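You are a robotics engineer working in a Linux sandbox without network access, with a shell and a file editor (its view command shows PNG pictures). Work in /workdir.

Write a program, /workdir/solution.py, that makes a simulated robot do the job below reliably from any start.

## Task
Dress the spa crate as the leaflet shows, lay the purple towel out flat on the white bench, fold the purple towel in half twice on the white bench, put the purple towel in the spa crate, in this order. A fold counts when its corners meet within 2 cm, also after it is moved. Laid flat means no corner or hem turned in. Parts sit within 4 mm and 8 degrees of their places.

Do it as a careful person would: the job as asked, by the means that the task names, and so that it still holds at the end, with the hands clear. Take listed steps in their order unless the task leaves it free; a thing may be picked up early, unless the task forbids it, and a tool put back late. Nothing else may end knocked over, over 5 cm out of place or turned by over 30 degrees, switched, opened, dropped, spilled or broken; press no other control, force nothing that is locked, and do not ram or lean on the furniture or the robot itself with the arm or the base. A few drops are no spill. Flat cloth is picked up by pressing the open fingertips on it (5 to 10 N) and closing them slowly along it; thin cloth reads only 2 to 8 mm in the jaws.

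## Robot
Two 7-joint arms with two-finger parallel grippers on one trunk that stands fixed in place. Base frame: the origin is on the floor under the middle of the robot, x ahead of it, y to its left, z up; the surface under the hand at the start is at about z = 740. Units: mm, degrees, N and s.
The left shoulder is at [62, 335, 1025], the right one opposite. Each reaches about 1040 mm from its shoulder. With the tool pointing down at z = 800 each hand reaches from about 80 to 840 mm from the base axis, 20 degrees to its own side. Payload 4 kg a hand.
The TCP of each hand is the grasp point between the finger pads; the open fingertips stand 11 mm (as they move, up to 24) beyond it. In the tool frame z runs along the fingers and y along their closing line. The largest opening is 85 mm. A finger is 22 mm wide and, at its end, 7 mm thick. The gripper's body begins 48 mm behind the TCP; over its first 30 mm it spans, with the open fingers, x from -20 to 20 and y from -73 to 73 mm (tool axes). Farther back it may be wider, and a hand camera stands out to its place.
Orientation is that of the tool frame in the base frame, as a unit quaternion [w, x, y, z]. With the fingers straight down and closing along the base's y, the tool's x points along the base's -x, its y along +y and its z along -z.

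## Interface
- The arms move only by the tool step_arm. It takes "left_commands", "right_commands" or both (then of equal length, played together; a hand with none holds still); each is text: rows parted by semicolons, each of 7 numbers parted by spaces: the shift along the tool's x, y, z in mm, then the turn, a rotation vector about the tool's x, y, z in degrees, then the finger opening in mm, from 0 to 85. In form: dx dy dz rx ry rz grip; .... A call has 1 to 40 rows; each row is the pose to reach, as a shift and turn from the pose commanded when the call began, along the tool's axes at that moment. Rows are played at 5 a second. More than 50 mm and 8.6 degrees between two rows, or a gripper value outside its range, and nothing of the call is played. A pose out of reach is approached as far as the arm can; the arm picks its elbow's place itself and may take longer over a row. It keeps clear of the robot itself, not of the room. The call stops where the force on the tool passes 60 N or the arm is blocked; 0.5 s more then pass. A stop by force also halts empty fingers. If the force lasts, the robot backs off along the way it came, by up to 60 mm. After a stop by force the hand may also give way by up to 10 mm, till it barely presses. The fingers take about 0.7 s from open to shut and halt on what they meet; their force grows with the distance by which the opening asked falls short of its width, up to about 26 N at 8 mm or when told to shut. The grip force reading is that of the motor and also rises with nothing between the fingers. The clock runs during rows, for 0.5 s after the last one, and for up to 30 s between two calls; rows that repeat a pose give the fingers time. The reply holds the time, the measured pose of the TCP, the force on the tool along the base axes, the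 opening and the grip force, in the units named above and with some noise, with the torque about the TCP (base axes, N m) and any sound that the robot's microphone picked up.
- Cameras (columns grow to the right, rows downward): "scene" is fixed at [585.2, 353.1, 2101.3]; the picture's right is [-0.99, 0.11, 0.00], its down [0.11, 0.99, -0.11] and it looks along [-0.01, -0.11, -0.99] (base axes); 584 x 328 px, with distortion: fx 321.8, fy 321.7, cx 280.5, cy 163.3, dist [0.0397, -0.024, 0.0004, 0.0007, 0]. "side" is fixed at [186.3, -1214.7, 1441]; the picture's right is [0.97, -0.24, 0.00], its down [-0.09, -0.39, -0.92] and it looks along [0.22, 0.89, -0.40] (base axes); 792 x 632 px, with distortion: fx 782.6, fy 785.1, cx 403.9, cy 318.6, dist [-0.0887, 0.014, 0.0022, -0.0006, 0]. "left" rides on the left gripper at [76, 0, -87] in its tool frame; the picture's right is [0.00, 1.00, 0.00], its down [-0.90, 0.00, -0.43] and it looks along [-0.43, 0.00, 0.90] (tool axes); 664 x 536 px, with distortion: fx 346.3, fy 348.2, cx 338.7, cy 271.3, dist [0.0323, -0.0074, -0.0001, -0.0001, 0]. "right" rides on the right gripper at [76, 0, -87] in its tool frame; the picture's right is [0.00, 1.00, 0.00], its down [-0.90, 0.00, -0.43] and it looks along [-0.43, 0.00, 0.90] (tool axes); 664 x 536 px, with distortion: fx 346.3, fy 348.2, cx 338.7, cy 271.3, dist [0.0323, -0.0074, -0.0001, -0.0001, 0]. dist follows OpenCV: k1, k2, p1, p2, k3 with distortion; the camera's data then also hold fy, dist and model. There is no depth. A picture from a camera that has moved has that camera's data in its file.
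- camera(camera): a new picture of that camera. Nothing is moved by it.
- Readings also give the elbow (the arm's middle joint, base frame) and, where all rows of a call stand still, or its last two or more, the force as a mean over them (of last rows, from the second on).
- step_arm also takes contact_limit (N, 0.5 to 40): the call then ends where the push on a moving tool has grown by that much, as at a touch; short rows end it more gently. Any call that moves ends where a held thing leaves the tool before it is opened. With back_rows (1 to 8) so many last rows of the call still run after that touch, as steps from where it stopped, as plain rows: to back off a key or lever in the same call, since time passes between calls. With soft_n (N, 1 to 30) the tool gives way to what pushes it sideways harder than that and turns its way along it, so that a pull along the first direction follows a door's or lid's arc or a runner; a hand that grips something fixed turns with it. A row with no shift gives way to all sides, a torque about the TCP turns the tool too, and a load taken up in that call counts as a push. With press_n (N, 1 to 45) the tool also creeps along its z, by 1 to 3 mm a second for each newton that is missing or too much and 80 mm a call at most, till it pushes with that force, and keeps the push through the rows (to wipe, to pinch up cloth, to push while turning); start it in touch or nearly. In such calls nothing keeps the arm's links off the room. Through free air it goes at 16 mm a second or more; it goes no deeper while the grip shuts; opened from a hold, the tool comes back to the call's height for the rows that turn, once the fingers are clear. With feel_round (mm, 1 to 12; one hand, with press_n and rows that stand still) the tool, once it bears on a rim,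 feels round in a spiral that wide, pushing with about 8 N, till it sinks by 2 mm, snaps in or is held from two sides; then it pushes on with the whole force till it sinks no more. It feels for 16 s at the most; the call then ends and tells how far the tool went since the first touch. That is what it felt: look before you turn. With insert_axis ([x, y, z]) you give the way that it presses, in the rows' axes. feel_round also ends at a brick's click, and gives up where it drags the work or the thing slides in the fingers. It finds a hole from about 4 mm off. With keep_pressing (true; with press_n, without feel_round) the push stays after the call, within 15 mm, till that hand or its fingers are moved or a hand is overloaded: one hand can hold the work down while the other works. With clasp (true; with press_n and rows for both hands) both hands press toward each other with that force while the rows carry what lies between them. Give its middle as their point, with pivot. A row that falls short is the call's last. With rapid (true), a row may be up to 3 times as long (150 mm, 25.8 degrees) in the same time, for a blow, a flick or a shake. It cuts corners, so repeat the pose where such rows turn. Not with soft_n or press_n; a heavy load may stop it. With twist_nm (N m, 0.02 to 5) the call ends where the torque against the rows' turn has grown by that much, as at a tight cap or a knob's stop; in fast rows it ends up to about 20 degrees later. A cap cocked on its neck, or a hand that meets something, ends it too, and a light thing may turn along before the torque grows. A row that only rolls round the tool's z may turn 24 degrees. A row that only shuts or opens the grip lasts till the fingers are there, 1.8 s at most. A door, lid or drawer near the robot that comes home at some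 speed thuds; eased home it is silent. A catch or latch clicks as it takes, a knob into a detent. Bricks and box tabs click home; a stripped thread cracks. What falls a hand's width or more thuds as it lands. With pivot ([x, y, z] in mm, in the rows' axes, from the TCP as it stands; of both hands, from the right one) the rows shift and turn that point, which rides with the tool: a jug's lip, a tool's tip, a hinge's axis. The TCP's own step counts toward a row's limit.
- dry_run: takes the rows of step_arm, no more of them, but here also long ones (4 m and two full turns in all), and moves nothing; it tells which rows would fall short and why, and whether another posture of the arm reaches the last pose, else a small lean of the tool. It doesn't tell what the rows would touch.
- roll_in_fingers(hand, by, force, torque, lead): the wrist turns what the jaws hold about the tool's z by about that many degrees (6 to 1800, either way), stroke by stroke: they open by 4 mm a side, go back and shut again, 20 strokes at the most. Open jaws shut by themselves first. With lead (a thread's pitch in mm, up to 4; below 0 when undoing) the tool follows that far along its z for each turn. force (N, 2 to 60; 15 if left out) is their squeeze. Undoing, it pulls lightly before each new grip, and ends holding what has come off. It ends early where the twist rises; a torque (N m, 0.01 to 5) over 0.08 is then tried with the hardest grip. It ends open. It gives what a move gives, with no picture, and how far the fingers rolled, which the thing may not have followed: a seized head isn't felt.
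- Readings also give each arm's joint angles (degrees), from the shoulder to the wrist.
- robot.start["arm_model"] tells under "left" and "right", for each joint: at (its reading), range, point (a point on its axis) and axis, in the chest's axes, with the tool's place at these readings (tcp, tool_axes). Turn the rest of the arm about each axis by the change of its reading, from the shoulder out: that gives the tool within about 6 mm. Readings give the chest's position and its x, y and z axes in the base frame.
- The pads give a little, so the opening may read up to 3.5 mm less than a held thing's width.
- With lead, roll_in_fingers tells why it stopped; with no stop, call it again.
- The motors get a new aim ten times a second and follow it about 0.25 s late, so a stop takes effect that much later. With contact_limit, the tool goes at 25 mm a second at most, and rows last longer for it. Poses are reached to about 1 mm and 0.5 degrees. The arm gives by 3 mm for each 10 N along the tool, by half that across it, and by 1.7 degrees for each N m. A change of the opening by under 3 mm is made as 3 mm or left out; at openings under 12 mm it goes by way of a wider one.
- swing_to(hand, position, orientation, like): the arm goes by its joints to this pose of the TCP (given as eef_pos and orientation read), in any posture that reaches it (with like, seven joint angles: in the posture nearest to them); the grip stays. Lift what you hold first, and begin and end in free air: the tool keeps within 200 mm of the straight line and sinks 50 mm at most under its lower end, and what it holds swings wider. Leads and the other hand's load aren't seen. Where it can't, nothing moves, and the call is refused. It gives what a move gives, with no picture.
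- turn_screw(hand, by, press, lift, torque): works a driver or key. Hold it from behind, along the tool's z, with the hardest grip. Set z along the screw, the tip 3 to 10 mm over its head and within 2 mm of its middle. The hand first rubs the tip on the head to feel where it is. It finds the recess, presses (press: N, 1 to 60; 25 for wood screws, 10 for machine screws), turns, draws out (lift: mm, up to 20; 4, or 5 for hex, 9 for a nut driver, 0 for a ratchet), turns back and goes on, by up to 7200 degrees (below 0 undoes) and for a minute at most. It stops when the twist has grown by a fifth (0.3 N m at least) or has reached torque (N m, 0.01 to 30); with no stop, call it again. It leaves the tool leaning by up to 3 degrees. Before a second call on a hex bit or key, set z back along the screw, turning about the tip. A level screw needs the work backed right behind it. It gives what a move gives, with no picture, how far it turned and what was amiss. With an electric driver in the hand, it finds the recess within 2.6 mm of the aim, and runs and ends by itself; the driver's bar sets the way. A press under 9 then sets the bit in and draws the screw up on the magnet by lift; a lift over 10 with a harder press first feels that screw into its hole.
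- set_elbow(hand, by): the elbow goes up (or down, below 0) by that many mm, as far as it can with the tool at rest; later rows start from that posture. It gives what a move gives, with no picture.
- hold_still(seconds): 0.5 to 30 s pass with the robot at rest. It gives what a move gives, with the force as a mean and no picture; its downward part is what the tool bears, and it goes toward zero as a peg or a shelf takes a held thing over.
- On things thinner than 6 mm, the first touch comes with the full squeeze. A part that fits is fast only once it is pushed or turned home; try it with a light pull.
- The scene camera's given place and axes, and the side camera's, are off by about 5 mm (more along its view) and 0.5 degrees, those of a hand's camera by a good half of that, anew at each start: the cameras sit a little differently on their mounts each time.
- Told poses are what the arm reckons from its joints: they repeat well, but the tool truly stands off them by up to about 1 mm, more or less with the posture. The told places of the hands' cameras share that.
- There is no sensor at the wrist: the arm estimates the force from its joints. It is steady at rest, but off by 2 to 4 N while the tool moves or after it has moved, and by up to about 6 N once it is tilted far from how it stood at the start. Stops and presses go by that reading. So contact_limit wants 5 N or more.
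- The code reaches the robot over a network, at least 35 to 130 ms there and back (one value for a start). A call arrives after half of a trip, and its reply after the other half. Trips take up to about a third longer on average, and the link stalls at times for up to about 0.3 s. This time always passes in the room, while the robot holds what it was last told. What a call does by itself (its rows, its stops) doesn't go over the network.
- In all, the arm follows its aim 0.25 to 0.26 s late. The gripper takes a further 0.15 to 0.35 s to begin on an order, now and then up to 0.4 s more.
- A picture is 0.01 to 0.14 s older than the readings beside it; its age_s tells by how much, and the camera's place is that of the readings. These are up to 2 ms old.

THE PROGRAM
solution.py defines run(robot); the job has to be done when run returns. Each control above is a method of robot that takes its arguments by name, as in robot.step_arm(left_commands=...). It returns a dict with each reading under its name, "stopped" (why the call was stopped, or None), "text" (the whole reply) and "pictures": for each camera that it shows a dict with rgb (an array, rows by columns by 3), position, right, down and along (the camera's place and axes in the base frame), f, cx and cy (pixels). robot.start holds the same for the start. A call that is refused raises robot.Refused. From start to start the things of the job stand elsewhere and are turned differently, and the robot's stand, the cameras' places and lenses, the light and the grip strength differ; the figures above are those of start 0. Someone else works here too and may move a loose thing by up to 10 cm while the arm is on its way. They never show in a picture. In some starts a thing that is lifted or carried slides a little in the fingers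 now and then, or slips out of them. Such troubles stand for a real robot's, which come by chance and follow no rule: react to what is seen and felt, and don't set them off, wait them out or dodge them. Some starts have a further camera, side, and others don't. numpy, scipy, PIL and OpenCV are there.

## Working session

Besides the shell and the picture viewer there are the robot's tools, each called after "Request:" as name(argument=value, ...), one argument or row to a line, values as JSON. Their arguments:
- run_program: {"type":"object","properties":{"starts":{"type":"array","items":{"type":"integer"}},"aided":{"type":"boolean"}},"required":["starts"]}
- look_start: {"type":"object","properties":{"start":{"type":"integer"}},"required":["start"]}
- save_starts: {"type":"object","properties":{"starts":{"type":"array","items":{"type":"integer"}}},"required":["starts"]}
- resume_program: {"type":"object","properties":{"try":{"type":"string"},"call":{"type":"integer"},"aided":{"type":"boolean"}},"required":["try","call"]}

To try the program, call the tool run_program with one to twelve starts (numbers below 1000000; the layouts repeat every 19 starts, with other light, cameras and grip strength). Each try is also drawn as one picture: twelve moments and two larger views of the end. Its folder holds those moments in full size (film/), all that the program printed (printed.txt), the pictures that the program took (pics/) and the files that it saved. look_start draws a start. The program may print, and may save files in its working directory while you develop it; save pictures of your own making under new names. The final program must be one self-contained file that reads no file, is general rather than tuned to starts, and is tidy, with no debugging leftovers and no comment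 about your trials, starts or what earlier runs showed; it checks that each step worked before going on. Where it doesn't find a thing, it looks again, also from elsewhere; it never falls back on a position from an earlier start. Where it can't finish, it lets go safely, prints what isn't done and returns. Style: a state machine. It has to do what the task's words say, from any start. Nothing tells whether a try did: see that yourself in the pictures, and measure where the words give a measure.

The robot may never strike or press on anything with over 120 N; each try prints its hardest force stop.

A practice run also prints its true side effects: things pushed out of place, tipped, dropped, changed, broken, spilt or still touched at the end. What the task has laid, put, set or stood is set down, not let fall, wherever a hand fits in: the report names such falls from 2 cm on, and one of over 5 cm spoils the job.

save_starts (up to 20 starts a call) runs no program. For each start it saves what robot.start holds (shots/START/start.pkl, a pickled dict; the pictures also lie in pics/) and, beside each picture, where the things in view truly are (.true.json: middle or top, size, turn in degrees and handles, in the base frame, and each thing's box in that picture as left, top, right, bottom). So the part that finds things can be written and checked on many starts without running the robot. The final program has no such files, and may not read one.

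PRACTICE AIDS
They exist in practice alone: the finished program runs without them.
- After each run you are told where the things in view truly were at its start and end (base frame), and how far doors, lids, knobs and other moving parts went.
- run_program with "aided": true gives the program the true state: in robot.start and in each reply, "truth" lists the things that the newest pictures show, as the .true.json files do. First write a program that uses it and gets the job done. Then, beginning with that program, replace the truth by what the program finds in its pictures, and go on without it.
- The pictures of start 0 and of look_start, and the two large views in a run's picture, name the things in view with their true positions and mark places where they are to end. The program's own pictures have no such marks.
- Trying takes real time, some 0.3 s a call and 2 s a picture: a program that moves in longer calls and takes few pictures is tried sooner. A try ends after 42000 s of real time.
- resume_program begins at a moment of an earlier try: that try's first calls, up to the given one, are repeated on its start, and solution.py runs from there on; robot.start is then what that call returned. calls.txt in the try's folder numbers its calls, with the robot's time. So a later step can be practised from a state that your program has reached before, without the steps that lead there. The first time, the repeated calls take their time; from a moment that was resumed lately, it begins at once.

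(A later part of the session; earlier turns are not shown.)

Request:
run_program(
  starts=[4,6,7,8,9,10,11,12,13,15,16,18],
  aided=true,
)

```text
start 4: the program ran to its end; ended at 525 s after 268 calls; force stops 0; side effects: spa bow is still touched; picture: runs/011_start4/film.png
truly, at the start (base frame, mm): spa crate middle [501.0, 67.0, 758.0], turned -89.0 degrees; citrus lotion bottle middle [596.0, -131.0, 803.0], turned 123.0 degrees; bath salts jar middle [412.0, -246.0, 774.0], turned 99.0 degrees; guest soap middle [803.0, -233.0, 774.0], turned -106.0 degrees; red votive candle middle [790.0, -160.0, 760.0], turned 89.0 degrees; yellow clip bow middle [766.0, -312.0, 753.0], turned 151.0 degrees; purple towel middle [608.0, 366.0, 762.0], its own corners [[510.0, 312.0, 746.0], [622.0, 290.0, 743.0], [737.0, 286.0, 746.0], [544.0, 382.0, 783.0]], 27% lying open; white bench top [588.0, 190.0, 740.0], turned -90.0 degrees; spa crate top [501.0, 37.0, 745.0], turned -89.0 degrees; tulle frill middle [339.0, -638.0, 971.0]; lilac gift bag back handle middle [545.0, -727.0, 1002.0], turned -91.0 degrees; fern gift bag back handle middle [317.0, -650.0, 1009.0], turned -90.0 degrees; tulle frill middle [337.0, -670.0, 975.0]; lilac gift bag front handle middle [510.0, -736.0, 997.0], turned -89.0 degrees; peony gift bag back handle middle [472.0, -755.0, 1022.0], turned -92.0 degrees; lilac gift bow middle [492.0, -754.0, 1000.0], turned -89.0 degrees
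truly, at the end (base frame, mm): spa crate middle [500.0, 69.0, 758.0], turned -89.0 degrees; citrus lotion bottle middle [590.0, 171.0, 803.0], turned 18.0 degrees; bath salts jar middle [530.0, 169.0, 782.0], turned 64.0 degrees; guest soap middle [467.0, 168.0, 782.0], turned -88.0 degrees; red votive candle middle [405.0, 167.0, 773.0], turned -85.0 degrees; yellow clip bow middle [380.0, -35.0, 924.0], turned -84.0 degrees; purple towel middle [608.0, 366.0, 762.0], its own corners [[510.0, 312.0, 746.0], [622.0, 290.0, 743.0], [737.0, 286.0, 746.0], [544.0, 382.0, 783.0]], 27% lying open; white bench top [588.0, 190.0, 740.0], turned -90.0 degrees; spa crate top [501.0, 38.0, 745.0], turned -89.0 degrees; tulle frill middle [339.0, -638.0, 971.0]; fern gift bag back handle middle [317.0, -650.0, 1009.0], turned -90.0 degrees; fern gift bag front handle middle [271.0, -655.0, 1003.0], turned -88.0 degrees; bottle cap middle [294.0, -616.0, 914.0], turned -83.0 degrees; tulle frill middle [337.0, -670.0, 975.0]; spa goods board middle [638.0, -187.0, 753.0], turned -91.0 degrees; fern gift bow middle [253.0, -659.0, 986.0], turned -88.0 degrees

start 6: the program ran to its end; ended at 523 s after 271 calls; force stops 0; side effects: none; picture: runs/011_start6/film.png
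truly, at the start (base frame, mm): spa crate middle [567.0, 72.0, 758.0], turned 86.0 degrees; citrus lotion bottle middle [577.0, -231.0, 803.0], turned 145.0 degrees; bath salts jar middle [707.0, -215.0, 782.0], turned -74.0 degrees; guest soap middle [717.0, -339.0, 774.0], turned 52.0 degrees; red votive candle middle [496.0, -279.0, 765.0], turned -77.0 degrees; yellow clip bow middle [828.0, -115.0, 753.0], turned 54.0 degrees; purple towel middle [601.0, 453.0, 761.0], its own corners [[499.0, 402.0, 745.0], [607.0, 373.0, 747.0], [726.0, 360.0, 747.0], [523.0, 429.0, 789.0]], 28% lying open; white bench top [588.0, 190.0, 740.0], turned -90.0 degrees; spa crate top [570.0, 102.0, 745.0], turned 86.0 degrees; tulle frill middle [339.0, -638.0, 971.0]; tulle frill middle [338.0, -669.0, 975.0]; fern gift bag back handle middle [317.0, -650.0, 1009.0], turned -90.0 degrees; lilac gift bag back handle middle [545.0, -727.0, 1002.0], turned -91.0 degrees; peony gift bag back handle middle [472.0, -755.0, 1022.0], turned -92.0 degrees; lilac gift bag front handle middle [510.0, -736.0, 997.0], turned -89.0 degrees; lilac gift bow middle [492.0, -754.0, 1000.0], turned -89.0 degrees
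truly, at the end (base frame, mm): spa crate middle [564.0, 70.0, 758.0], turned 86.0 degrees; citrus lotion bottle middle [464.0, -22.0, 803.0], turned 76.0 degrees; bath salts jar middle [526.0, -26.0, 782.0], turned -104.0 degrees; guest soap middle [588.0, -31.0, 782.0], turned 86.0 degrees; red votive candle middle [649.0, -36.0, 773.0], turned 118.0 degrees; yellow clip bow middle [335.0, 260.0, 753.0], turned 22.0 degrees; purple towel middle [601.0, 453.0, 761.0], its own corners [[499.0, 402.0, 745.0], [607.0, 373.0, 747.0], [726.0, 360.0, 747.0], [523.0, 429.0, 789.0]], 28% lying open; white bench top [588.0, 190.0, 740.0], turned -90.0 degrees; spa crate top [567.0, 101.0, 745.0], turned 86.0 degrees; tulle frill middle [339.0, -638.0, 971.0]; fern gift bag back handle middle [317.0, -650.0, 1009.0], turned -90.0 degrees; fern gift bag front handle middle [271.0, -655.0, 1003.0], turned -88.0 degrees; bottle cap middle [294.0, -616.0, 914.0], turned -83.0 degrees; tulle frill middle [338.0, -669.0, 975.0]; fern gift bow middle [253.0, -659.0, 986.0], turned -88.0 degrees; lilac gift bag back handle middle [545.0, -727.0, 1002.0], turned -91.0 degrees

start 7: the program ran to its end; ended at 508 s after 274 calls; force stops 0; side effects: none; picture: runs/011_start7/film.png
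truly, at the start (base frame, mm): spa crate middle [532.0, 115.0, 758.0], turned 174.0 degrees; citrus lotion bottle middle [837.0, -261.0, 795.0], turned 25.0 degrees; bath salts jar middle [485.0, -171.0, 782.0], turned 45.0 degrees; guest soap middle [596.0, -172.0, 782.0], turned 60.0 degrees; red votive candle middle [521.0, -319.0, 760.0], turned 6.0 degrees; yellow clip bow middle [399.0, -246.0, 757.0], turned -130.0 degrees; purple towel middle [641.0, 438.0, 761.0], its own corners [[529.0, 401.0, 746.0], [618.0, 362.0, 745.0], [731.0, 318.0, 744.0], [563.0, 440.0, 800.0]], 27% lying open; white bench top [588.0, 190.0, 740.0], turned -90.0 degrees; spa crate top [501.0, 119.0, 745.0], turned 174.0 degrees; spa goods board middle [541.0, -202.0, 753.0], turned -84.0 degrees; spa crate leaflet middle [872.0, 327.0, 873.0], turned -95.0 degrees
truly, at the end (base frame, mm): spa crate middle [532.0, 116.0, 758.0], turned 174.0 degrees; citrus lotion bottle middle [621.0, 13.0, 803.0], turned 160.0 degrees; bath salts jar middle [627.0, 75.0, 782.0], turned -22.0 degrees; guest soap middle [633.0, 137.0, 782.0], turned -6.0 degrees; red votive candle middle [640.0, 199.0, 773.0], turned 85.0 degrees; yellow clip bow middle [447.0, 255.0, 801.0], turned 174.0 degrees; purple towel middle [641.0, 438.0, 761.0], its own corners [[529.0, 401.0, 746.0], [618.0, 362.0, 745.0], [731.0, 318.0, 744.0], [563.0, 440.0, 800.0]], 27% lying open; white bench top [588.0, 190.0, 740.0], turned -90.0 degrees; spa crate top [501.0, 120.0, 745.0], turned 174.0 degrees; tulle frill middle [339.0, -638.0, 971.0]; fern gift bag back handle middle [317.0, -650.0, 1009.0], turned -90.0 degrees; fern gift bag front handle middle [271.0, -655.0, 1003.0], turned -88.0 degrees; bottle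 cap middle [294.0, -616.0, 914.0], turned -83.0 degrees; tulle frill middle [338.0, -669.0, 975.0]; fern gift bow middle [253.0, -659.0, 986.0], turned -88.0 degrees; clear cap middle [300.0, -691.0, 934.0], turned -85.0 degrees

start 8: the program ran to its end; ended at 536 s after 273 calls; force stops 0; side effects: none; picture: runs/011_start8/film.png
truly, at the start (base frame, mm): spa crate middle [499.0, 97.0, 758.0], turned -168.0 degrees; citrus lotion bottle middle [772.0, -220.0, 795.0], turned -117.0 degrees; bath salts jar middle [371.0, -160.0, 774.0], turned -128.0 degrees; guest soap middle [643.0, -95.0, 774.0], turned -12.0 degrees; red votive candle middle [587.0, -321.0, 760.0], turned -7.0 degrees; yellow clip bow middle [669.0, -173.0, 761.0], turned 85.0 degrees; purple towel middle [621.0, 445.0, 760.0], its own corners [[511.0, 452.0, 743.0], [581.0, 376.0, 747.0], [682.0, 303.0, 743.0], [550.0, 483.0, 803.0]], 26% lying open; white bench top [588.0, 190.0, 740.0], turned -90.0 degrees; spa crate top [469.0, 91.0, 745.0], turned -168.0 degrees; tulle frill middle [339.0, -638.0, 971.0]; lilac gift bag back handle middle [545.0, -727.0, 1002.0], turned -91.0 degrees; lilac gift bag front handle middle [510.0, -736.0, 997.0], turned -89.0 degrees; tulle frill middle [337.0, -670.0, 975.0]; fern gift bag back handle middle [317.0, -650.0, 1009.0], turned -90.0 degrees; peony gift bag back handle middle [472.0, -755.0, 1022.0], turned -92.0 degrees; lilac gift bow middle [492.0, -754.0, 1000.0], turned -89.0 degrees
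truly, at the end (base frame, mm): spa crate middle [497.0, 95.0, 758.0], turned -167.0 degrees; citrus lotion bottle middle [613.0, 25.0, 803.0], turned -68.0 degrees; bath salts jar middle [600.0, 87.0, 782.0], turned 16.0 degrees; guest soap middle [587.0, 147.0, 782.0], turned 12.0 degrees; red votive candle middle [572.0, 207.0, 773.0], turned 19.0 degrees; yellow clip bow middle [336.0, 296.0, 753.0], turned 27.0 degrees; purple towel middle [621.0, 445.0, 760.0], its own corners [[511.0, 452.0, 743.0], [581.0, 376.0, 747.0], [682.0, 303.0, 743.0], [550.0, 483.0, 803.0]], 26% lying open; white bench top [588.0, 190.0, 740.0], turned -90.0 degrees; spa crate top [467.0, 88.0, 745.0], turned -167.0 degrees; tulle frill middle [339.0, -638.0, 971.0]; fern gift bag back handle middle [317.0, -650.0, 1009.0], turned -90.0 degrees; fern gift bag front handle middle [271.0, -655.0, 1003.0], turned -88.0 degrees; tulle frill middle [337.0, -670.0, 975.0]; fern gift bow middle [253.0, -659.0, 986.0], turned -88.0 degrees; lilac gift bag back handle middle [545.0, -727.0, 1002.0], turned -91.0 degrees; peony gift bag back handle middle [472.0, -755.0, 1022.0], turned -92.0 degrees

start 9: the program ran to its end; ended at 322 s after 172 calls; force stops 0; side effects: none; picture: runs/011_start9/film.png
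truly, at the start (base frame, mm): spa crate middle [583.0, 104.0, 758.0], turned -162.0 degrees; citrus lotion bottle middle [582.0, -335.0, 795.0], turned 45.0 degrees; bath salts jar middle [307.0, -133.0, 774.0], turned 136.0 degrees; guest soap middle [487.0, -143.0, 782.0], turned 59.0 degrees; red votive candle middle [796.0, -135.0, 765.0], turned 148.0 degrees; yellow clip bow middle [658.0, -160.0, 761.0], turned -77.0 degrees; purple towel middle [612.0, 439.0, 762.0], its own corners [[518.0, 379.0, 745.0], [625.0, 362.0, 745.0], [746.0, 364.0, 743.0], [544.0, 397.0, 800.0]], 26% lying open; white bench top [588.0, 190.0, 740.0], turned -90.0 degrees; spa crate top [554.0, 95.0, 745.0], turned -162.0 degrees; spa goods board middle [588.0, -163.0, 753.0], turned -91.0 degrees
truly, at the end (base frame, mm): spa crate middle [583.0, 103.0, 758.0], turned -162.0 degrees; citrus lotion bottle middle [707.0, 44.0, 803.0], turned 41.0 degrees; bath salts jar middle [687.0, 105.0, 782.0], turned 78.0 degrees; guest soap middle [668.0, 163.0, 782.0], turned 18.0 degrees; red votive candle middle [649.0, 223.0, 773.0], turned 166.0 degrees; yellow clip bow middle [448.0, 194.0, 799.0], turned -164.0 degrees; purple towel middle [612.0, 439.0, 762.0], its own corners [[518.0, 379.0, 745.0], [625.0, 362.0, 745.0], [746.0, 364.0, 743.0], [544.0, 397.0, 800.0]], 26% lying open; white bench top [588.0, 190.0, 740.0], turned -90.0 degrees; spa crate top [554.0, 94.0, 745.0], turned -162.0 degrees; tulle frill middle [339.0, -638.0, 971.0]; fern gift bag back handle middle [317.0, -650.0, 1009.0], turned -90.0 degrees; fern gift bag front handle middle [271.0, -655.0, 1003.0], turned -88.0 degrees; tulle frill middle [337.0, -670.0, 975.0]; lilac gift bag back handle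 middle [545.0, -727.0, 1002.0], turned -91.0 degrees; peony gift bag back handle middle [472.0, -755.0, 1022.0], turned -92.0 degrees; lilac gift bag front handle middle [510.0, -736.0, 997.0], turned -89.0 degrees

start 10: the program ran to its end; ended at 526 s after 283 calls; force stops 0; side effects: none; picture: runs/011_start10/film.png
truly, at the start (base frame, mm): spa crate middle [634.0, 65.0, 758.0], turned 102.0 degrees; citrus lotion bottle middle [414.0, -167.0, 795.0], turned 102.0 degrees; bath salts jar middle [584.0, -155.0, 782.0], turned -16.0 degrees; guest soap middle [489.0, -275.0, 774.0], turned 145.0 degrees; red votive candle middle [805.0, -183.0, 765.0], turned 175.0 degrees; yellow clip bow middle [671.0, -267.0, 758.0], turned 91.0 degrees; purple towel middle [620.0, 432.0, 762.0], its own corners [[528.0, 359.0, 746.0], [640.0, 362.0, 745.0], [761.0, 372.0, 746.0], [538.0, 406.0, 779.0]], 28% lying open; white bench top [588.0, 190.0, 740.0], turned -90.0 degrees; spa crate top [627.0, 95.0, 745.0], turned 102.0 degrees; tulle frill middle [339.0, -638.0, 971.0]; tulle frill middle [338.0, -669.0, 975.0]; lilac gift bag front handle middle [510.0, -736.0, 997.0], turned -89.0 degrees; lilac gift bag back handle middle [545.0, -727.0, 1002.0], turned -91.0 degrees; fern gift bag back handle middle [317.0, -650.0, 1009.0], turned -90.0 degrees; peony gift bag back handle middle [472.0, -755.0, 1022.0], turned -92.0 degrees; lilac gift bow middle [492.0, -754.0, 1000.0], turned -89.0 degrees
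truly, at the end (base frame, mm): spa crate middle [634.0, 65.0, 758.0], turned 103.0 degrees; citrus lotion bottle middle [565.0, -53.0, 803.0], turned -129.0 degrees; bath salts jar middle [624.0, -38.0, 782.0], turned -147.0 degrees; guest soap middle [686.0, -24.0, 782.0], turned -78.0 degrees; red votive candle middle [747.0, -11.0, 773.0], turned 37.0 degrees; yellow clip bow middle [371.0, 259.0, 753.0], turned 32.0 degrees; purple towel middle [620.0, 432.0, 762.0], its own corners [[528.0, 359.0, 746.0], [640.0, 362.0, 745.0], [761.0, 372.0, 746.0], [538.0, 406.0, 779.0]], 28% lying open; white bench top [588.0, 190.0, 740.0], turned -90.0 degrees; spa crate top [628.0, 95.0, 745.0], turned 103.0 degrees; tulle frill middle [339.0, -638.0, 971.0]; fern gift bag back handle middle [317.0, -650.0, 1009.0], turned -90.0 degrees; fern gift bag front handle middle [271.0, -655.0, 1003.0], turned -88.0 degrees; bottle cap middle [294.0, -616.0, 914.0], turned -83.0 degrees; tulle frill middle [338.0, -669.0, 975.0]; fern gift bow middle [253.0, -659.0, 986.0], turned -88.0 degrees; lilac gift bag back handle middle [545.0, -727.0, 1002.0], turned -91.0 degrees

start 11: the program ran to its end; ended at 483 s after 281 calls; force stops 0; side effects: none; picture: runs/011_start11/film.png
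truly, at the start (base frame, mm): spa crate middle [596.0, 105.0, 758.0], turned -180.0 degrees; citrus lotion bottle middle [809.0, -254.0, 795.0], turned -109.0 degrees; bath salts jar middle [656.0, -223.0, 782.0], turned -93.0 degrees; guest soap middle [506.0, -350.0, 774.0], turned 148.0 degrees; red votive candle middle [557.0, -243.0, 773.0], turned -154.0 degrees; yellow clip bow middle [588.0, -139.0, 761.0], turned -178.0 degrees; purple towel middle [640.0, 449.0, 762.0], its own corners [[521.0, 425.0, 746.0], [608.0, 371.0, 747.0], [755.0, 327.0, 747.0], [558.0, 469.0, 798.0]], 26% lying open; white bench top [588.0, 190.0, 740.0], turned -90.0 degrees; spa crate top [566.0, 105.0, 745.0], turned -180.0 degrees; spa goods board middle [578.0, -179.0, 753.0], turned -93.0 degrees; spa crate leaflet middle [876.0, 78.0, 873.0], turned -97.0 degrees
truly, at the end (base frame, mm): spa crate middle [599.0, 107.0, 758.0], turned -179.0 degrees; citrus lotion bottle middle [700.0, 15.0, 803.0], turned 18.0 degrees; bath salts jar middle [699.0, 78.0, 782.0], turned -123.0 degrees; guest soap middle [697.0, 141.0, 782.0], turned -179.0 degrees; red votive candle middle [692.0, 198.0, 778.0], turned -77.0 degrees; yellow clip bow middle [497.0, 234.0, 799.0], turned 180.0 degrees; purple towel middle [640.0, 449.0, 762.0], its own corners [[521.0, 425.0, 746.0], [608.0, 371.0, 747.0], [755.0, 327.0, 747.0], [558.0, 469.0, 798.0]], 26% lying open; white bench top [588.0, 190.0, 740.0], turned -90.0 degrees; spa crate top [568.0, 107.0, 745.0], turned -179.0 degrees; tulle frill middle [339.0, -638.0, 971.0]; fern gift bag back handle middle [317.0, -650.0, 1009.0], turned -90.0 degrees; fern gift bag front handle middle [271.0, -655.0, 1003.0], turned -88.0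 degrees; tulle frill middle [338.0, -669.0, 975.0]; fern gift bow middle [253.0, -659.0, 986.0], turned -88.0 degrees; lilac gift bag back handle middle [545.0, -727.0, 1002.0], turned -91.0 degrees; peony gift bag back handle middle [472.0, -755.0, 1022.0], turned -92.0 degrees

start 12: the program ran to its end; ended at 401 s after 211 calls; force stops 0; side effects: spa bow is still touched; picture: runs/011_start12/film.png
truly, at the start (base frame, mm): spa crate middle [474.0, 116.0, 758.0], turned 59.0 degrees; citrus lotion bottle middle [769.0, -174.0, 795.0], turned 90.0 degrees; bath salts jar middle [677.0, -153.0, 763.0], turned 117.0 degrees; guest soap middle [593.0, -124.0, 782.0], turned 52.0 degrees; red votive candle middle [479.0, -295.0, 769.0], turned -53.0 degrees; yellow clip bow middle [382.0, -235.0, 758.0], turned 96.0 degrees; purple towel middle [629.0, 426.0, 762.0], its own corners [[527.0, 391.0, 743.0], [626.0, 349.0, 743.0], [750.0, 329.0, 748.0], [553.0, 424.0, 796.0]], 27% lying open; white bench top [588.0, 190.0, 740.0], turned -90.0 degrees; spa crate top [490.0, 142.0, 745.0], turned 59.0 degrees; tulle frill middle [339.0, -638.0, 971.0]; lilac gift bag back handle middle [545.0, -727.0, 1002.0], turned -91.0 degrees; tulle frill middle [337.0, -670.0, 975.0]; lilac gift bag front handle middle [510.0, -736.0, 997.0], turned -89.0 degrees; fern gift bag back handle middle [317.0, -650.0, 1009.0], turned -90.0 degrees; peony gift bag back handle middle [472.0, -755.0, 1022.0], turned -92.0 degrees; lilac gift bow middle [492.0, -754.0, 1000.0], turned -89.0 degrees
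truly, at the end (base frame, mm): spa crate middle [474.0, 117.0, 758.0], turned 59.0 degrees; citrus lotion bottle middle [343.0, 80.0, 803.0], turned -112.0 degrees; bath salts jar middle [398.0, 48.0, 782.0], turned 169.0 degrees; guest soap middle [450.0, 16.0, 782.0], turned 60.0 degrees; red votive candle middle [504.0, -15.0, 773.0], turned -9.0 degrees; yellow clip bow middle [476.0, 116.0, 1006.0], turned -149.0 degrees; purple towel middle [629.0, 426.0, 762.0], its own corners [[527.0, 391.0, 743.0], [626.0, 349.0, 743.0], [750.0, 329.0, 748.0], [553.0, 424.0, 796.0]], 27% lying open; white bench top [588.0, 190.0, 740.0], turned -90.0 degrees; spa crate top [490.0, 143.0, 745.0], turned 59.0 degrees; spa goods board middle [504.0, -195.0, 753.0], turned -71.0 degrees; spa crate leaflet middle [860.0, 229.0, 873.0], turned -85.0 degrees

start 13: the program ran to its end; ended at 471 s after 251 calls; force stops 0; side effects: none; picture: runs/011_start13/film.png
truly, at the start (base frame, mm): spa crate middle [438.0, 106.0, 758.0], turned 150.0 degrees; citrus lotion bottle middle [676.0, -143.0, 803.0], turned -93.0 degrees; bath salts jar middle [780.0, -297.0, 774.0], turned -167.0 degrees; guest soap middle [429.0, -221.0, 774.0], turned -79.0 degrees; red votive candle middle [583.0, -347.0, 765.0], turned -174.0 degrees; yellow clip bow middle [789.0, -156.0, 753.0], turned -46.0 degrees; purple towel middle [623.0, 454.0, 762.0], its own corners [[538.0, 374.0, 746.0], [651.0, 383.0, 744.0], [772.0, 407.0, 747.0], [551.0, 434.0, 776.0]], 28% lying open; white bench top [588.0, 190.0, 740.0], turned -90.0 degrees; spa crate top [412.0, 122.0, 745.0], turned 150.0 degrees; tulle frill middle [339.0, -638.0, 971.0]; fern gift bag back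 handle middle [317.0, -650.0, 1009.0], turned -90.0 degrees; peony gift bag back handle middle [472.0, -755.0, 1022.0], turned -92.0 degrees; tulle frill middle [337.0, -670.0, 975.0]; lilac gift bag back handle middle [545.0, -727.0, 1002.0], turned -91.0 degrees; lilac gift bag front handle middle [510.0, -736.0, 997.0], turned -89.0 degrees; lilac gift bow middle [492.0, -754.0, 1000.0], turned -89.0 degrees
truly, at the end (base frame, mm): spa crate middle [440.0, 107.0, 758.0], turned 149.0 degrees; citrus lotion bottle middle [477.0, -24.0, 803.0], turned -154.0 degrees; bath salts jar middle [509.0, 30.0, 782.0], turned 125.0 degrees; guest soap middle [542.0, 84.0, 782.0], turned 150.0 degrees; red votive candle middle [573.0, 137.0, 773.0], turned 91.0 degrees; yellow clip bow middle [419.0, 268.0, 799.0], turned 150.0 degrees; purple towel middle [623.0, 454.0, 762.0], its own corners [[538.0, 374.0, 746.0], [651.0, 383.0, 744.0], [772.0, 407.0, 747.0], [551.0, 434.0, 776.0]], 28% lying open; white bench top [588.0, 190.0, 740.0], turned -90.0 degrees; spa crate top [413.0, 122.0, 745.0], turned 149.0 degrees; tulle frill middle [339.0, -638.0, 971.0]; fern gift bag back handle middle [317.0, -650.0, 1009.0], turned -90.0 degrees; fern gift bag front handle middle [271.0, -655.0, 1003.0], turned -88.0 degrees; bottle cap middle [294.0, -616.0, 914.0], turned -83.0 degrees; tulle frill middle [337.0, -670.0, 975.0]; fern gift bow middle [253.0, -659.0, 986.0], turned -88.0 degrees; lilac gift bag back handle middle [545.0, -727.0, 1002.0], turned -91.0 degrees

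start 15: the program ran to its end; ended at 394 s after 190 calls; force stops 0; side effects: none; picture: runs/011_start15/film.png
truly, at the start (base frame, mm): spa crate middle [540.0, 124.0, 758.0], turned 170.0 degrees; citrus lotion bottle middle [709.0, -228.0, 803.0], turned 46.0 degrees; bath salts jar middle [508.0, -293.0, 774.0], turned -170.0 degrees; guest soap middle [589.0, -115.0, 782.0], turned -39.0 degrees; red votive candle middle [671.0, -59.0, 760.0], turned -178.0 degrees; yellow clip bow middle [497.0, -109.0, 761.0], turned 1.0 degrees; purple towel middle [601.0, 403.0, 761.0], its own corners [[495.0, 362.0, 745.0], [597.0, 324.0, 745.0], [706.0, 294.0, 748.0], [519.0, 389.0, 801.0]], 28% lying open; white bench top [588.0, 190.0, 740.0], turned -90.0 degrees; spa crate top [510.0, 130.0, 745.0], turned 170.0 degrees; tulle frill middle [339.0, -638.0, 971.0]; lilac gift bag back handle middle [545.0, -727.0, 1002.0], turned -91.0 degrees; lilac gift bag front handle middle [510.0, -736.0, 997.0], turned -89.0 degrees; fern gift bag back handle middle [317.0, -650.0, 1009.0], turned -90.0 degrees; peony gift bag back handle middle [472.0, -755.0, 1022.0], turned -92.0 degrees; tulle frill middle [337.0, -670.0, 975.0]; lilac gift bow middle [492.0, -754.0, 1000.0], turned -89.0 degrees
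truly, at the end (base frame, mm): spa crate middle [538.0, 122.0, 758.0], turned 169.0 degrees; citrus lotion bottle middle [618.0, 12.0, 803.0], turned 61.0 degrees; bath salts jar middle [630.0, 75.0, 782.0], turned 69.0 degrees; guest soap middle [642.0, 134.0, 782.0], turned -10.0 degrees; red votive candle middle [652.0, 195.0, 773.0], turned 32.0 degrees; yellow clip bow middle [463.0, 267.0, 801.0], turned 169.0 degrees; purple towel middle [601.0, 403.0, 761.0], its own corners [[495.0, 362.0, 745.0], [597.0, 324.0, 745.0], [706.0, 294.0, 748.0], [519.0, 389.0, 801.0]], 28% lying open; white bench top [588.0, 190.0, 740.0], turned -90.0 degrees; spa crate top [508.0, 128.0, 745.0], turned 169.0 degrees; tulle frill middle [339.0, -638.0, 971.0]; fern gift bag back handle middle [317.0, -650.0, 1009.0], turned -90.0 degrees; fern gift bag front handle middle [271.0, -655.0, 1003.0], turned -88.0 degrees; bottle cap middle [294.0, -616.0, 914.0], turned -83.0 degrees; tulle frill middle [337.0, -670.0, 975.0]; fern gift bow middle [253.0, -659.0, 986.0], turned -88.0 degrees; lilac gift bag back handle middle [545.0, -727.0, 1002.0], turned -91.0 degrees

start 16: the program ran to its end; ended at 504 s after 261 calls; force stops 0; side effects: none; picture: runs/011_start16/film.png
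truly, at the start (base frame, mm): spa crate middle [514.0, 129.0, 758.0], turned 161.0 degrees; citrus lotion bottle middle [585.0, -118.0, 803.0], turned -71.0 degrees; bath salts jar middle [752.0, -187.0, 774.0], turned 8.0 degrees; guest soap middle [834.0, -187.0, 774.0], turned -156.0 degrees; red votive candle middle [554.0, -280.0, 765.0], turned -4.0 degrees; yellow clip bow middle [409.0, -201.0, 760.0], turned -81.0 degrees; purple towel middle [552.0, 429.0, 760.0], its own corners [[442.0, 392.0, 745.0], [537.0, 350.0, 744.0], [675.0, 315.0, 749.0], [462.0, 440.0, 803.0]], 30% lying open; white bench top [588.0, 190.0, 740.0], turned -90.0 degrees; spa crate top [485.0, 139.0, 745.0], turned 161.0 degrees; tulle frill middle [339.0, -638.0, 971.0]; lilac gift bag back handle middle [545.0, -727.0, 1002.0], turned -91.0 degrees; fern gift bag back handle middle [317.0, -650.0, 1009.0], turned -90.0 degrees; peony gift bag back handle middle [472.0, -755.0, 1022.0], turned -92.0 degrees; lilac gift bag front handle middle [510.0, -736.0, 997.0], turned -89.0 degrees; tulle frill middle [337.0, -670.0, 975.0]; lilac gift bow middle [492.0, -754.0, 1000.0], turned -89.0 degrees
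truly, at the end (base frame, mm): spa crate middle [514.0, 130.0, 758.0], turned 161.0 degrees; citrus lotion bottle middle [578.0, 11.0, 803.0], turned 35.0 degrees; bath salts jar middle [598.0, 68.0, 782.0], turned -34.0 degrees; guest soap middle [617.0, 128.0, 782.0], turned 161.0 degrees; red votive candle middle [638.0, 185.0, 773.0], turned -56.0 degrees; yellow clip bow middle [299.0, -198.0, 753.0], turned 123.0 degrees; purple towel middle [552.0, 429.0, 760.0], its own corners [[442.0, 392.0, 745.0], [537.0, 350.0, 744.0], [675.0, 315.0, 749.0], [462.0, 440.0, 803.0]], 30% lying open; white bench top [588.0, 190.0, 740.0], turned -90.0 degrees; spa crate top [485.0, 139.0, 745.0], turned 161.0 degrees; spa goods board middle [519.0, -148.0, 753.0], turned -77.0 degrees; tulle frill middle [339.0, -638.0, 971.0]; bottle cap middle [294.0, -616.0, 914.0], turned -83.0 degrees; shower gel bottle middle [294.0, -616.0, 837.0], turned -83.0 degrees; fern gift bag back handle middle [317.0, -650.0, 1009.0], turned -90.0 degrees; fern gift bag middle [285.0, -649.0, 861.0]; fern gift bag front handle middle [271.0, -655.0, 1003.0], turned -88.0 degrees

start 18: the program ran to its end; ended at 436 s after 216 calls; force stops 0; side effects: none; picture: runs/011_start18/film.png
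truly, at the start (base frame, mm): spa crate middle [646.0, 136.0, 758.0], turned 0.0 degrees; citrus lotion bottle middle [642.0, -56.0, 760.0], turned 116.0 degrees; bath salts jar middle [809.0, -111.0, 774.0], turned 173.0 degrees; guest soap middle [548.0, -180.0, 782.0], turned 20.0 degrees; red votive candle middle [705.0, -73.0, 765.0], turned -69.0 degrees; yellow clip bow middle [350.0, -134.0, 758.0], turned -124.0 degrees; purple towel middle [592.0, 451.0, 761.0], its own corners [[486.0, 412.0, 745.0], [587.0, 375.0, 744.0], [684.0, 346.0, 746.0], [519.0, 468.0, 790.0]], 26% lying open; white bench top [588.0, 190.0, 740.0], turned -90.0 degrees; spa crate top [676.0, 136.0, 745.0], turned 0.0 degrees; spa goods board middle [477.0, -121.0, 753.0], turned -83.0 degrees
truly, at the end (base frame, mm): spa crate middle [643.0, 136.0, 758.0], turned -1.0 degrees; citrus lotion bottle middle [546.0, 229.0, 803.0], turned 115.0 degrees; bath salts jar middle [545.0, 169.0, 782.0], turned 96.0 degrees; guest soap middle [544.0, 107.0, 782.0], turned -1.0 degrees; red votive candle middle [543.0, 45.0, 773.0], turned -92.0 degrees; yellow clip bow middle [742.0, 7.0, 801.0], turned 0.0 degrees; purple towel middle [592.0, 451.0, 761.0], its own corners [[486.0, 412.0, 745.0], [587.0, 375.0, 744.0], [684.0, 346.0, 746.0], [519.0, 468.0, 790.0]], 26% lying open; white bench top [588.0, 190.0, 740.0], turned -90.0 degrees; spa crate top [674.0, 136.0, 745.0], turned -1.0 degrees; tulle frill middle [339.0, -638.0, 971.0]; fern gift bag back handle middle [317.0, -650.0, 1009.0], turned -90.0 degrees; fern gift bag front handle middle [271.0, -655.0, 1003.0], turned -88.0 degrees; bottle cap middle [294.0, -616.0, 914.0], turned -83.0 degrees; tulle frill middle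 [337.0, -670.0, 975.0]; fern gift bow middle [253.0, -659.0, 986.0], turned -88.0 degrees; shower gel bottle middle [294.0, -616.0, 837.0], turned -83.0 degrees
```

```bash
cd /workdir; for s in 4 6 7 8 9 10 11 12 13 15 16 18; do f=runs/011_start$s/log.txt; echo "== $s: $(grep -E '^(take|recover|put_back|search)' $f | awk '{printf "%s%s ", ($1=="take"? "" : $1 ":"), ($1=="take"? $5 "/" substr($6,1,1) ($10=="True"?"":"*") : "")}') | $(grep -E 'RESULT (bow|candle)|GiveUp:|Error' $f | tr '\n' ' ' | cut -c1-190)"; done; grep -h "left the tool" runs/011_*/log.txt | cut -c1-150
```

```text
== 4: jar/r recover: search: jar/r bottle/r candle/r* candle/r put_back: candle/r soap/r bow/r* bow/l  | RESULT candle [-0.6 -0.3  0. ] tilt 0  RESULT bow [  1.9   6.2 125. ] tilt 1 yaw 5 
== 6: jar/r bottle/r candle/r soap/r bow/r* bow/r* bow/r* search: bow/r* search: search: search: bow/r* search:  | RESULT candle [-0.8  0.8  0. ] tilt 0  RESULT bow [ 73.6 369.7 -46. ] tilt 80 yaw -64 
== 7: jar/r bottle/r candle/r soap/l bow/l* bow/l put_back: bow/l  | RESULT candle [ 0.3 -0.8  0. ] tilt 0  RESULT bow [-0.9 -1.4  2. ] tilt 0 yaw 0 
== 8: jar/r bottle/r candle/r soap/r bow/r* bow/r bow/r bow/r* search: search: search: search:  | RESULT candle [0.7 0.7 0. ] tilt 0  RESULT bow [  11.7 -104.1  -46. ] tilt 80 yaw -166 
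== 9: jar/l bottle/r candle/r soap/l bow/l  | RESULT candle [-0.9 -0.7  0. ] tilt 0  RESULT bow [ 0.3 -0.3  0. ] tilt 0 yaw -2 
== 10: jar/r bottle/r candle/r candle/r soap/r bow/r* search: search: search: search: search: search:  | RESULT candle [-0.5 -0.   0. ] tilt 0  RESULT bow [148.2 340.6 -46. ] tilt 80 yaw -71 
== 11: jar/r put_back: jar/r bottle/r candle/l soap/r bow/l  | RESULT candle [4.4 3.6 5. ] tilt 19  RESULT bow [-0.2 -0.8  0. ] tilt 0 yaw -1 
== 12: jar/r* jar/l recover: search: jar/r bottle/r candle/r soap/r bow/r  | <run_path>.GiveUp: the crate's edges don't show RESULT candle [ 1.3 -0.7  0. ] tilt 0  RESULT bow [-99.8 125.8 207. ] tilt 34 yaw 152 
== 13: jar/r bottle/r candle/r put_back: candle/r soap/l bow/r* bow/l  | RESULT candle [ 0.4 -1.2  0. ] tilt 0  RESULT bow [0.9 0.8 0. ] tilt 0 yaw 1 
== 15: jar/r jar/r bottle/r candle/r* candle/l soap/r bow/r  | RESULT candle [ 1.  -0.4  0. ] tilt 0  RESULT bow [ 1.3 -0.   2. ] tilt 0 yaw 0 
== 16: jar/r bottle/r candle/r soap/r* soap/l search: bow/l* search: search: search: search: search: search:  | <run_path>.GiveUp: finding the bow failed 6 times RESULT candle [-0.3  0.6  0. ] tilt 0  RESULT bow [ -3.5 508.1 -46. ] tilt 80 yaw -38 
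== 18: jar/r bottle/r* bottle/r candle/r soap/r bow/r* bow/r* bow/l  | RESULT candle [0.6 0.3 0. ] tilt 0  RESULT bow [1.2 0.7 2. ] tilt 0 yaw 1 
    #51 step_arm row 9 (left hand): the held thing left the ['left the tool', 'heard'] ['heard: thud'] ('l', [686.8, 7.0, 935.8], [2.2, 4.1, 2.8], 34.
```

```bash
cd /workdir && for s in 7 6; do echo == $s; sed -n '/^take.*bow.*seat True/,$p' runs/011_start$s/log.txt | cut -c1-135 | sed 's/from err.*->/->/' | head -44; done
```

```text
== 7
take #172 t=351 real=1023 bow left merit 179 seat True lean 39 open 85 hold [0.4 8.6 2.5] 
    follow #175 bow -> err [ 0.2  0.6 -3.2] dz 6 dx 3
bring_to_seat #180 t=371 real=1078 bow 
    crate [182] err [-0.8  0.8] share 59/59
    crate [182] err [-0.8  0.8] share 58/59
    follow #185 bow -> err [-1.6  0.7  1.4] dz 4 dx 3
    crate [187] err [-0.1  0.6] share 25/25
    follow #187 bow -> err [-0.4  1.3  2. ] dz 3 dx 4
seat #187 t=382 real=1121 bow 
    follow #190 bow -> err [0.3 1.4 1. ] dz 3 dx 4
    #192 step_arm row 6 (left hand): touch by as much as was [] [] ('l', [445.6, 247.5, 814.1], [1.3, 4.4, 1.5], 78.8)
    follow #195 bow -> err [-0.4  0.7  1.9] dz 3 dx 4
    #197 step_arm row 5 (left hand): touch by as much as was [] [] ('l', [445.3, 248.1, 814.2], [2.0, 4.6, 1.5], 78.8)
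    follow #200 bow -> err [-0.2  0.6  1.4] dz 3 dx 4
    #202 step_arm row 5 (left hand): touch by as much as was [] [] ('l', [444.9, 245.5, 814.2], [1.7, 5.9, 0.2], 78.8)
    follow #205 bow -> err [0.4 0.7 1.8] dz 3 dx 4
    #207 step_arm row 7 (left hand): touch by as much as was [] [] ('l', [445.1, 250.5, 809.9], [1.8, 5.5, 0.4], 78.8)
    follow #210 bow -> err [-0.2  0.6  2. ] dz 3 dx 4
    #212 step_arm row 6 (left hand): touch by as much as was [] [] ('l', [445.1, 243.7, 814.2], [2.5, 4.1, 0.1], 78.8)
    follow #215 bow -> err [-0.3  0.1  1.5] dz 3 dx 4
    #217 step_arm row 7 (left hand): touch by as much as was [] [] ('l', [445.9, 251.1, 809.9], [1.8, 4.3, 0.8], 78.8)
put_back #218 t=418 real=1272 bow 
inspect #225 t=433 real=1320 bow 
    pose [230, 228] bow err [-0.9 -0.6 -1.5] dz 8 dx 5 True BAD
take #230 t=443 real=1347 bow left merit 187 seat True lean 38 open 85 hold [-0.1  8.6  2.6] 
    follow #233 bow -> err [ 0.3  0.7 -1.9] dz 8 dx 4
bring_to_seat #238 t=462 real=1403 bow 
    crate [240] err [-0.6  0.2] share 61/61
    crate [240] err [-0.5  0.2] share 59/59
    follow #243 bow -> err [-0.7  0.   1.6] dz 7 dx 3
    crate [245] err [-0.3 -0.2] share 26/26
    follow #245 bow -> err [-0.7  0.5  1.9] dz 8 dx 2
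seat #245 t=471 real=1449 bow 
    follow #248 bow -> none
    #250 step_arm row 8 (left hand): touch by as much as was [] [] ('l', [445.5, 245.3, 812.4], [1.1, 4.8, -0.4], 78.8)
    follow #253 bow -> err [-0.9  0.2  1.5] dz 7 dx 1
    #255 step_arm row 6 (left hand): touch by as much as was [] [] ('l', [445.8, 248.9, 811.9], [2.2, 3.2, 0.3], 78.8)
    follow #258 bow -> err [-1.1  0.1  0.9] dz 8 dx 1
    #260 step_arm row 6 (left hand): touch by as much as was [] [] ('l', [446.3, 247.7, 812.1], [2.3, 4.7, 2.5], 78.8)
    follow #263 bow -> err [-0.7  0.5  1.1] dz 7 dx 0
    #265 step_arm row 9 (left hand): touch by as much as was [] [] ('l', [446.8, 252.3, 800.1], [1.1, 5.1, 1.7], 78.8)
check_part #268 t=500 real=1563 bow 
    follow #272 bow -> err [-1.5  0.7 -2.6] dz 4 dx 4
check_crate #272 t=504 real=1575  
== 6
```

```bash
cd /workdir && for s in 9 11 13 15 18 4 8; do echo == $s; sed -n '/^take.*bow.*seat True/,$p' runs/011_start$s/log.txt | grep -v "^    crate\|^inspect\|^bring\|^search" | sed 's/from err.*->/->/; s/step_arm row//; s/(.* hand): touch by as much as was//; s/\[\] \[\]//; s/real=[0-9]*//' | cut -c1-110 | head -17; done
```

```text
== 9
take #145 t=271  bow left merit 195 seat True lean 56 open 85 hold [0.1 8.9 1.4] 
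    follow #148 bow -> err [-2.1 -0.8  0.6] dz 1 dx 1
    follow #156 bow -> err [-0.3 -1.2  0.3] dz 1 dx 1
    follow #158 bow -> err [-0.7  2.2  1.7] dz 2 dx 1
seat #158 t=301  bow 
    follow #161 bow -> err [-0.6  0.8  1. ] dz 1 dx 3
    #163  10 (left hand): touch by as much as wa ['heard'] ['heard: snap'] ('l', [450.7, 188.2, 802.3], [3.6, 
check_part #166 t=315  bow 
    follow #170 bow -> err [-0.6  1.4 -1.5] dz 4 dx 5
check_crate #170 t=319   
RESULT jar [-0.5 -0.8  0. ] tilt 0 
RESULT bottle [-0.7  1.4  0. ] tilt 0 
RESULT candle [-0.9 -0.7  0. ] tilt 0 
RESULT soap [-0.4  0.2  0. ] tilt 0 yaw 0
RESULT bow [ 0.3 -0.3  0. ] tilt 0 yaw -2
== 11
take #236 t=413  bow left merit 180 seat True lean 47 open 85 hold [-0.3  8.9  1.2] 
    follow #239 bow -> err [-1.5 -0.2 -0.3] dz 2 dx 1
    follow #250 bow -> err [-1.1 -1.   1. ] dz 2 dx 2
    follow #252 bow -> err [-0.4  0.9  1.6] dz 2 dx 1
seat #252 t=446  bow 
    follow #255 bow -> err [-1.3  0.7  1.2] dz 2 dx 1
    #257  7   ('l', [497.5, 225.9, 808.8], [-0.1, -1.6, -0.5], 78.8)
    follow #260 bow -> err [-1.8  0.2  0.9] dz 2 dx 1
    #262  6   ('l', [497.8, 226.3, 809.0], [-0.3, -0.6, -0.3], 78.8)
    follow #265 bow -> err [-1.   0.1  1.3] dz 3 dx 2
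    #267  6   ('l', [498.1, 225.1, 808.9], [0.9, -0.8, -1.2], 78.8)
    follow #270 bow -> err [-1.  -0.   1.7] dz 3 dx 2
    #272  9  ['heard'] ['heard: snap'] ('l', [496.9, 229.1, 797.0], [-1.7, 0.0, 0.0], 78.8)
check_part #275 t=475  bow 
    follow #279 bow -> err [-0.9 -0.4 -1.9] dz 3 dx 3
check_crate #279 t=479   
RESULT jar [-0.5 -0.3  0. ] tilt 0 
== 13
take #210 t=409  bow left merit 176 seat True lean 48 open 85 hold [0.1 8.6 2.6] 
    follow #213 bow -> err [-0.7  1.1 -1.4] dz 7 dx 1
    follow #220 bow -> err [-1.7  0.2  2.2] dz 8 dx 3
    follow #222 bow -> err [-1.4  0.   1.6] dz 9 dx 0
seat #222 t=434  bow 
    follow #225 bow -> err [-1.3  0.8  1.8] dz 8 dx 1
    #227  6   ('l', [415.5, 262.9, 811.2], [0.6, 0.5, 1.6], 78.8)
    follow #230 bow -> err [-1.5  0.7  1.3] dz 7 dx 1
    #232  5   ('l', [415.5, 262.6, 811.3], [0.1, 1.3, 0.8], 78.8)
    follow #235 bow -> err [-2.1  0.   1.2] dz 7 dx 1
    #237  5   ('l', [415.0, 261.5, 811.4], [1.4, 2.4, 1.4], 78.8)
    follow #240 bow -> err [-1.   0.2  2. ] dz 6 dx 1
    #242  9  ['heard'] ['heard: snap'] ('l', [415.7, 264.2, 798.8], [-0.6, 1.5, -1.1], 78.8)
check_part #245 t=463  bow 
    follow #249 bow -> err [ 1.   2.1 -2.4] dz 1 dx 1
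check_crate #249 t=466   
RESULT jar [ 0.2 -0.5  0. ] tilt 0 
== 15
take #163 t=344  bow right merit 162 seat True lean 44 open 85 hold [-0.5  8.8  1.7] 
    follow #165 bow -> err [ 2.5 -2.  -0.1] dz 2 dx 3
    follow #172 bow -> err [ 1.5 -1.1  0.8] dz 8 dx 10
    follow #175 bow -> err [ 0.7 -1.5  0.6] dz 2 dx 1
seat #175 t=369  bow 
    follow #178 bow -> err [ 1.5 -0.8 -0.6] dz 6 dx 1
check_part #183 t=384  bow 
    follow #187 bow -> err [ 0.8 -0.4 -2.4] dz 4 dx 2
check_crate #187 t=387   
RESULT jar [-0.3 -2.4  0. ] tilt 0 
RESULT bottle [-0.5 -0.3  0. ] tilt 0 
RESULT candle [ 1.  -0.4  0. ] tilt 0 
RESULT soap [-0.8 -0.6  0. ] tilt 0 yaw 1
RESULT bow [ 1.3 -0.   2. ] tilt 0 yaw 0
== 18
take #189 t=378  bow left merit 133 seat True lean 50 open 85 hold [1.6 8.8 0.9] 
    follow #192 bow -> err [-2.9  0.6 -0.9] dz 1 dx 11
    follow #200 bow -> err [-0.9  0.6 -0.1] dz 6 dx 9
    follow #202 bow -> err [ 0.9 -2.3  1.6] dz 1 dx 1
seat #202 t=412  bow 
    follow #205 bow -> err [ 1.  -2.3  1. ] dz 2 dx 1
check_part #210 t=427  bow 
    follow #214 bow -> err [ 0.2 -2.2 -2.4] dz 0 dx 1
check_crate #214 t=432   
RESULT jar [0.4 0.3 0. ] tilt 0 
RESULT bottle [ 0.4 -1.7  0. ] tilt 0 
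RESULT candle [0.6 0.3 0. ] tilt 0 
RESULT soap [0.5 0.3 0. ] tilt 0 yaw 0
RESULT bow [1.2 0.7 2. ] tilt 0 yaw 1
== 4
take #254 t=497  bow left merit 177 seat True lean 62 open 85 hold [-0.7  8.9  1.3] 
    follow #257 bow -> err [ 0.8  0.9 -2.2] dz 3 dx 5
    follow #264 bow -> none
    follow #267 bow -> none
RESULT jar [-0.5  0.7  0. ] tilt 0 
RESULT bottle [-1.4 -1.2  0. ] tilt 0 
RESULT candle [-0.6 -0.3  0. ] tilt 0 
RESULT soap [-0.6 -0.3  0. ] tilt 0 yaw 1
RESULT bow [  1.9   6.2 125. ] tilt 1 yaw 5
== 8
take #177 t=343  bow right merit 160 seat True lean 65 open 85 hold [-1.1  8.9  0.8] 
    #179 step_arm  ['out of reach'] [] ('r', [341.8, 242.4, 922.5], [3.6, 0.5, -1.3], 84.7)
    #181 swing_to right
    #182 step_arm  ['out of reach'] [] ('r', [339.3, 242.3, 920.6], [3.2, 1.1, -1.5], 84.7)
    pose [187, 185] bow err [ 0.8 -1.  -0.3] dz 6 dx 8 True 
take #187 t=374  bow right merit 165 seat True lean 65 open 85 hold [-1.   8.9  0.9] 
    #189 step_arm  ['out of reach'] [] ('r', [364.8, 98.2, 962.1], [2.4, -0.1, -1.3], 84.7)
    #191 swing_to right
    #192 step_arm  ['out of reach'] [] ('r', [340.9, 242.1, 919.5], [4.4, 0.2, -0.9], 84.7)
    pose [197, 195] bow err [ 0.6 -1.4 -0.6] dz 5 dx 8 True 
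take #197 t=402  bow right merit 169 seat False lean 16 open 85 hold [-1.1  8.9  0.9] [335. 295. 753.]
    follow #200 bow -> err [-1.1 -0.8 -0.9] dz 5 dx 8
set_down #205 t=419  bow 
    pose [215, 217] bow err [-0.8 -0.1  1.8] dz 3 dx 13 False 
    pose [215, 217, 219] bow err [-1.6 -0.5  2.3] dz 6 dx 9 False 
    pose [217, 219, 221] bow err [-4.3  1.4 -1.5] dz 8 dx 5 False BAD
    #224  20 (left hand): the arm was blocked (f ['leant'] ['the left forearm leant on something, up to 90 N']
```

```bash
cd /workdir && for s in 6 10 16; do echo == $s; sed -n '/^take.*bow/,$p' runs/011_start$s/log.txt | sed 's/from err.*->/->/; s/step_arm row//; s/(.* hand): touch by as much as was//; s/\[\] \[\]//; s/real=[0-9]*//' | cut -c1-130 | head -18; done
```

```text
== 6
take #133 t=268  bow right merit 126 seat False lean 43 open 85 hold [-0.8  8.8  1.9] [ 510. -300.  753.]
    follow #135 bow -> err [-1.1  2.9 -1. ] dz 2 dx 6
set_down #140 t=285  bow 
inspect #146 t=299  bow 
    pose [148, 150] bow err [-0.2  0.2 -2.9] dz 5 dx 1 True 
take #150 t=303  bow right merit 173 seat False lean 25 open 85 hold [0.  9.  0.8] [ 510. -300.  753.]
    follow #152 bow -> err [ 0.6  0.2 -3.1] dz 6 dx 3
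set_down #157 t=318  bow 
inspect #163 t=330  bow 
    pose [165, 167] bow err [-0.2 -0.2 -2. ] dz 4 dx 5 True 
take #167 t=334  bow right merit 173 seat False lean 5 open 85 hold [-0.7  8.9  1.1] [335. 260. 753.]
    follow #169 bow -> err [-1.3 -0.3 -2.6] dz 3 dx 5
set_down #174 t=348  bow 
inspect #180 t=365  bow 
    pose [183, 186] bow err [-2.3 -0.8  0.4] dz 5 dx 10 False 
    pose [183, 186, 188] bow err [-2.3 -0.1  0.4] dz 10 dx 8 False BAD
    pose [186, 190, 188] bow err [-2.8 -0.6 -0.4] dz 8 dx 9 False BAD
search #190 t=384  bow 
== 10
take #184 t=367  bow right merit 166 seat False lean 12 open 85 hold [1.7 8.7 1.6] [370. 260. 753.]
    follow #186 bow -> err [-1.   0.3 -3.7] dz 1 dx 11
set_down #191 t=384  bow 
inspect #197 t=399  bow 
    pose [200, 203] bow err [-1.8 -0.7 -0.3] dz 2 dx 11 False 
    pose [200, 203, 205] bow err [-1.8 -0.  -0. ] dz 6 dx 7 False 
    pose [207, 203, 205] bow err [-2.4  0.1 -0.1] dz 7 dx 8 False 
search #207 t=416  bow 
    pose [209, 211] bow err [ 1.  -2.2 -5.5] dz 7 dx 2 True BAD
inspect #211 t=422  bow 
    pose [213, 215] bow err [-0.7 -0.   1.6] dz 1 dx 13 False 
    pose [213, 215, 217] bow err [-0.9  0.2  2. ] dz 3 dx 12 False 
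    pose [215, 219, 217] bow err [-2.6 -1.1 -0.5] dz 2 dx 11 False 
search #219 t=433  bow 
    pose [221, 223] bow err [ 0.5  0.1 -1.8] dz 7 dx 3 True 
inspect #223 t=438  bow 
    pose [225, 227] bow err [-1.2 -1.2 -0.3] dz 1 dx 13 False 
    pose [225, 227, 230] bow err [-1.6 -1.  -0.3] dz 1 dx 12 False 
== 16
take #173 t=347  bow left merit 174 seat False lean 5 open 85 hold [ 0.7  8.9 -1.2] [ 300. -195.  753.]
    follow #176 bow -> err [ 0.5 -0.3 -2.4] dz 2 dx 5
set_down #181 t=369  bow 
inspect #187 t=383  bow 
    pose [193, 191] bow err [-2.9  0.  -1.2] dz 18 dx 14 False BAD
    pose [193, 191, 195] bow err [-1.6  1.4 -0.3] dz 12 dx 8 False BAD
    pose [193, 195, 197] bow err [-2.   3.6 -1.2] dz 8 dx 5 False BAD
search #197 t=402  bow 
    pose [201, 199] bow err [-0.   3.5 -2.9] dz 10 dx 15 False BAD
inspect #201 t=407  bow 
    pose [205, 203] bow err [-2.2  4.6 -3.8] dz 10 dx 12 False BAD
    pose [205, 203, 207] bow err [-1.5  1.3 -0.8] dz 11 dx 7 False BAD
    pose [205, 207, 209] bow err [-1.8  1.6 -0.3] dz 15 dx 12 False BAD
search #209 t=421  bow 
    pose [213, 211] bow err [ 0.8  5.  -5.1] dz 10 dx 16 False BAD
inspect #213 t=426  bow 
    pose [217, 215] bow err [-2.   4.4 -3.4] dz 8 dx 10 False BAD
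    pose [217, 220, 215] bow err [-1.4  1.5 -1.1] dz 11 dx 8 False BAD
```

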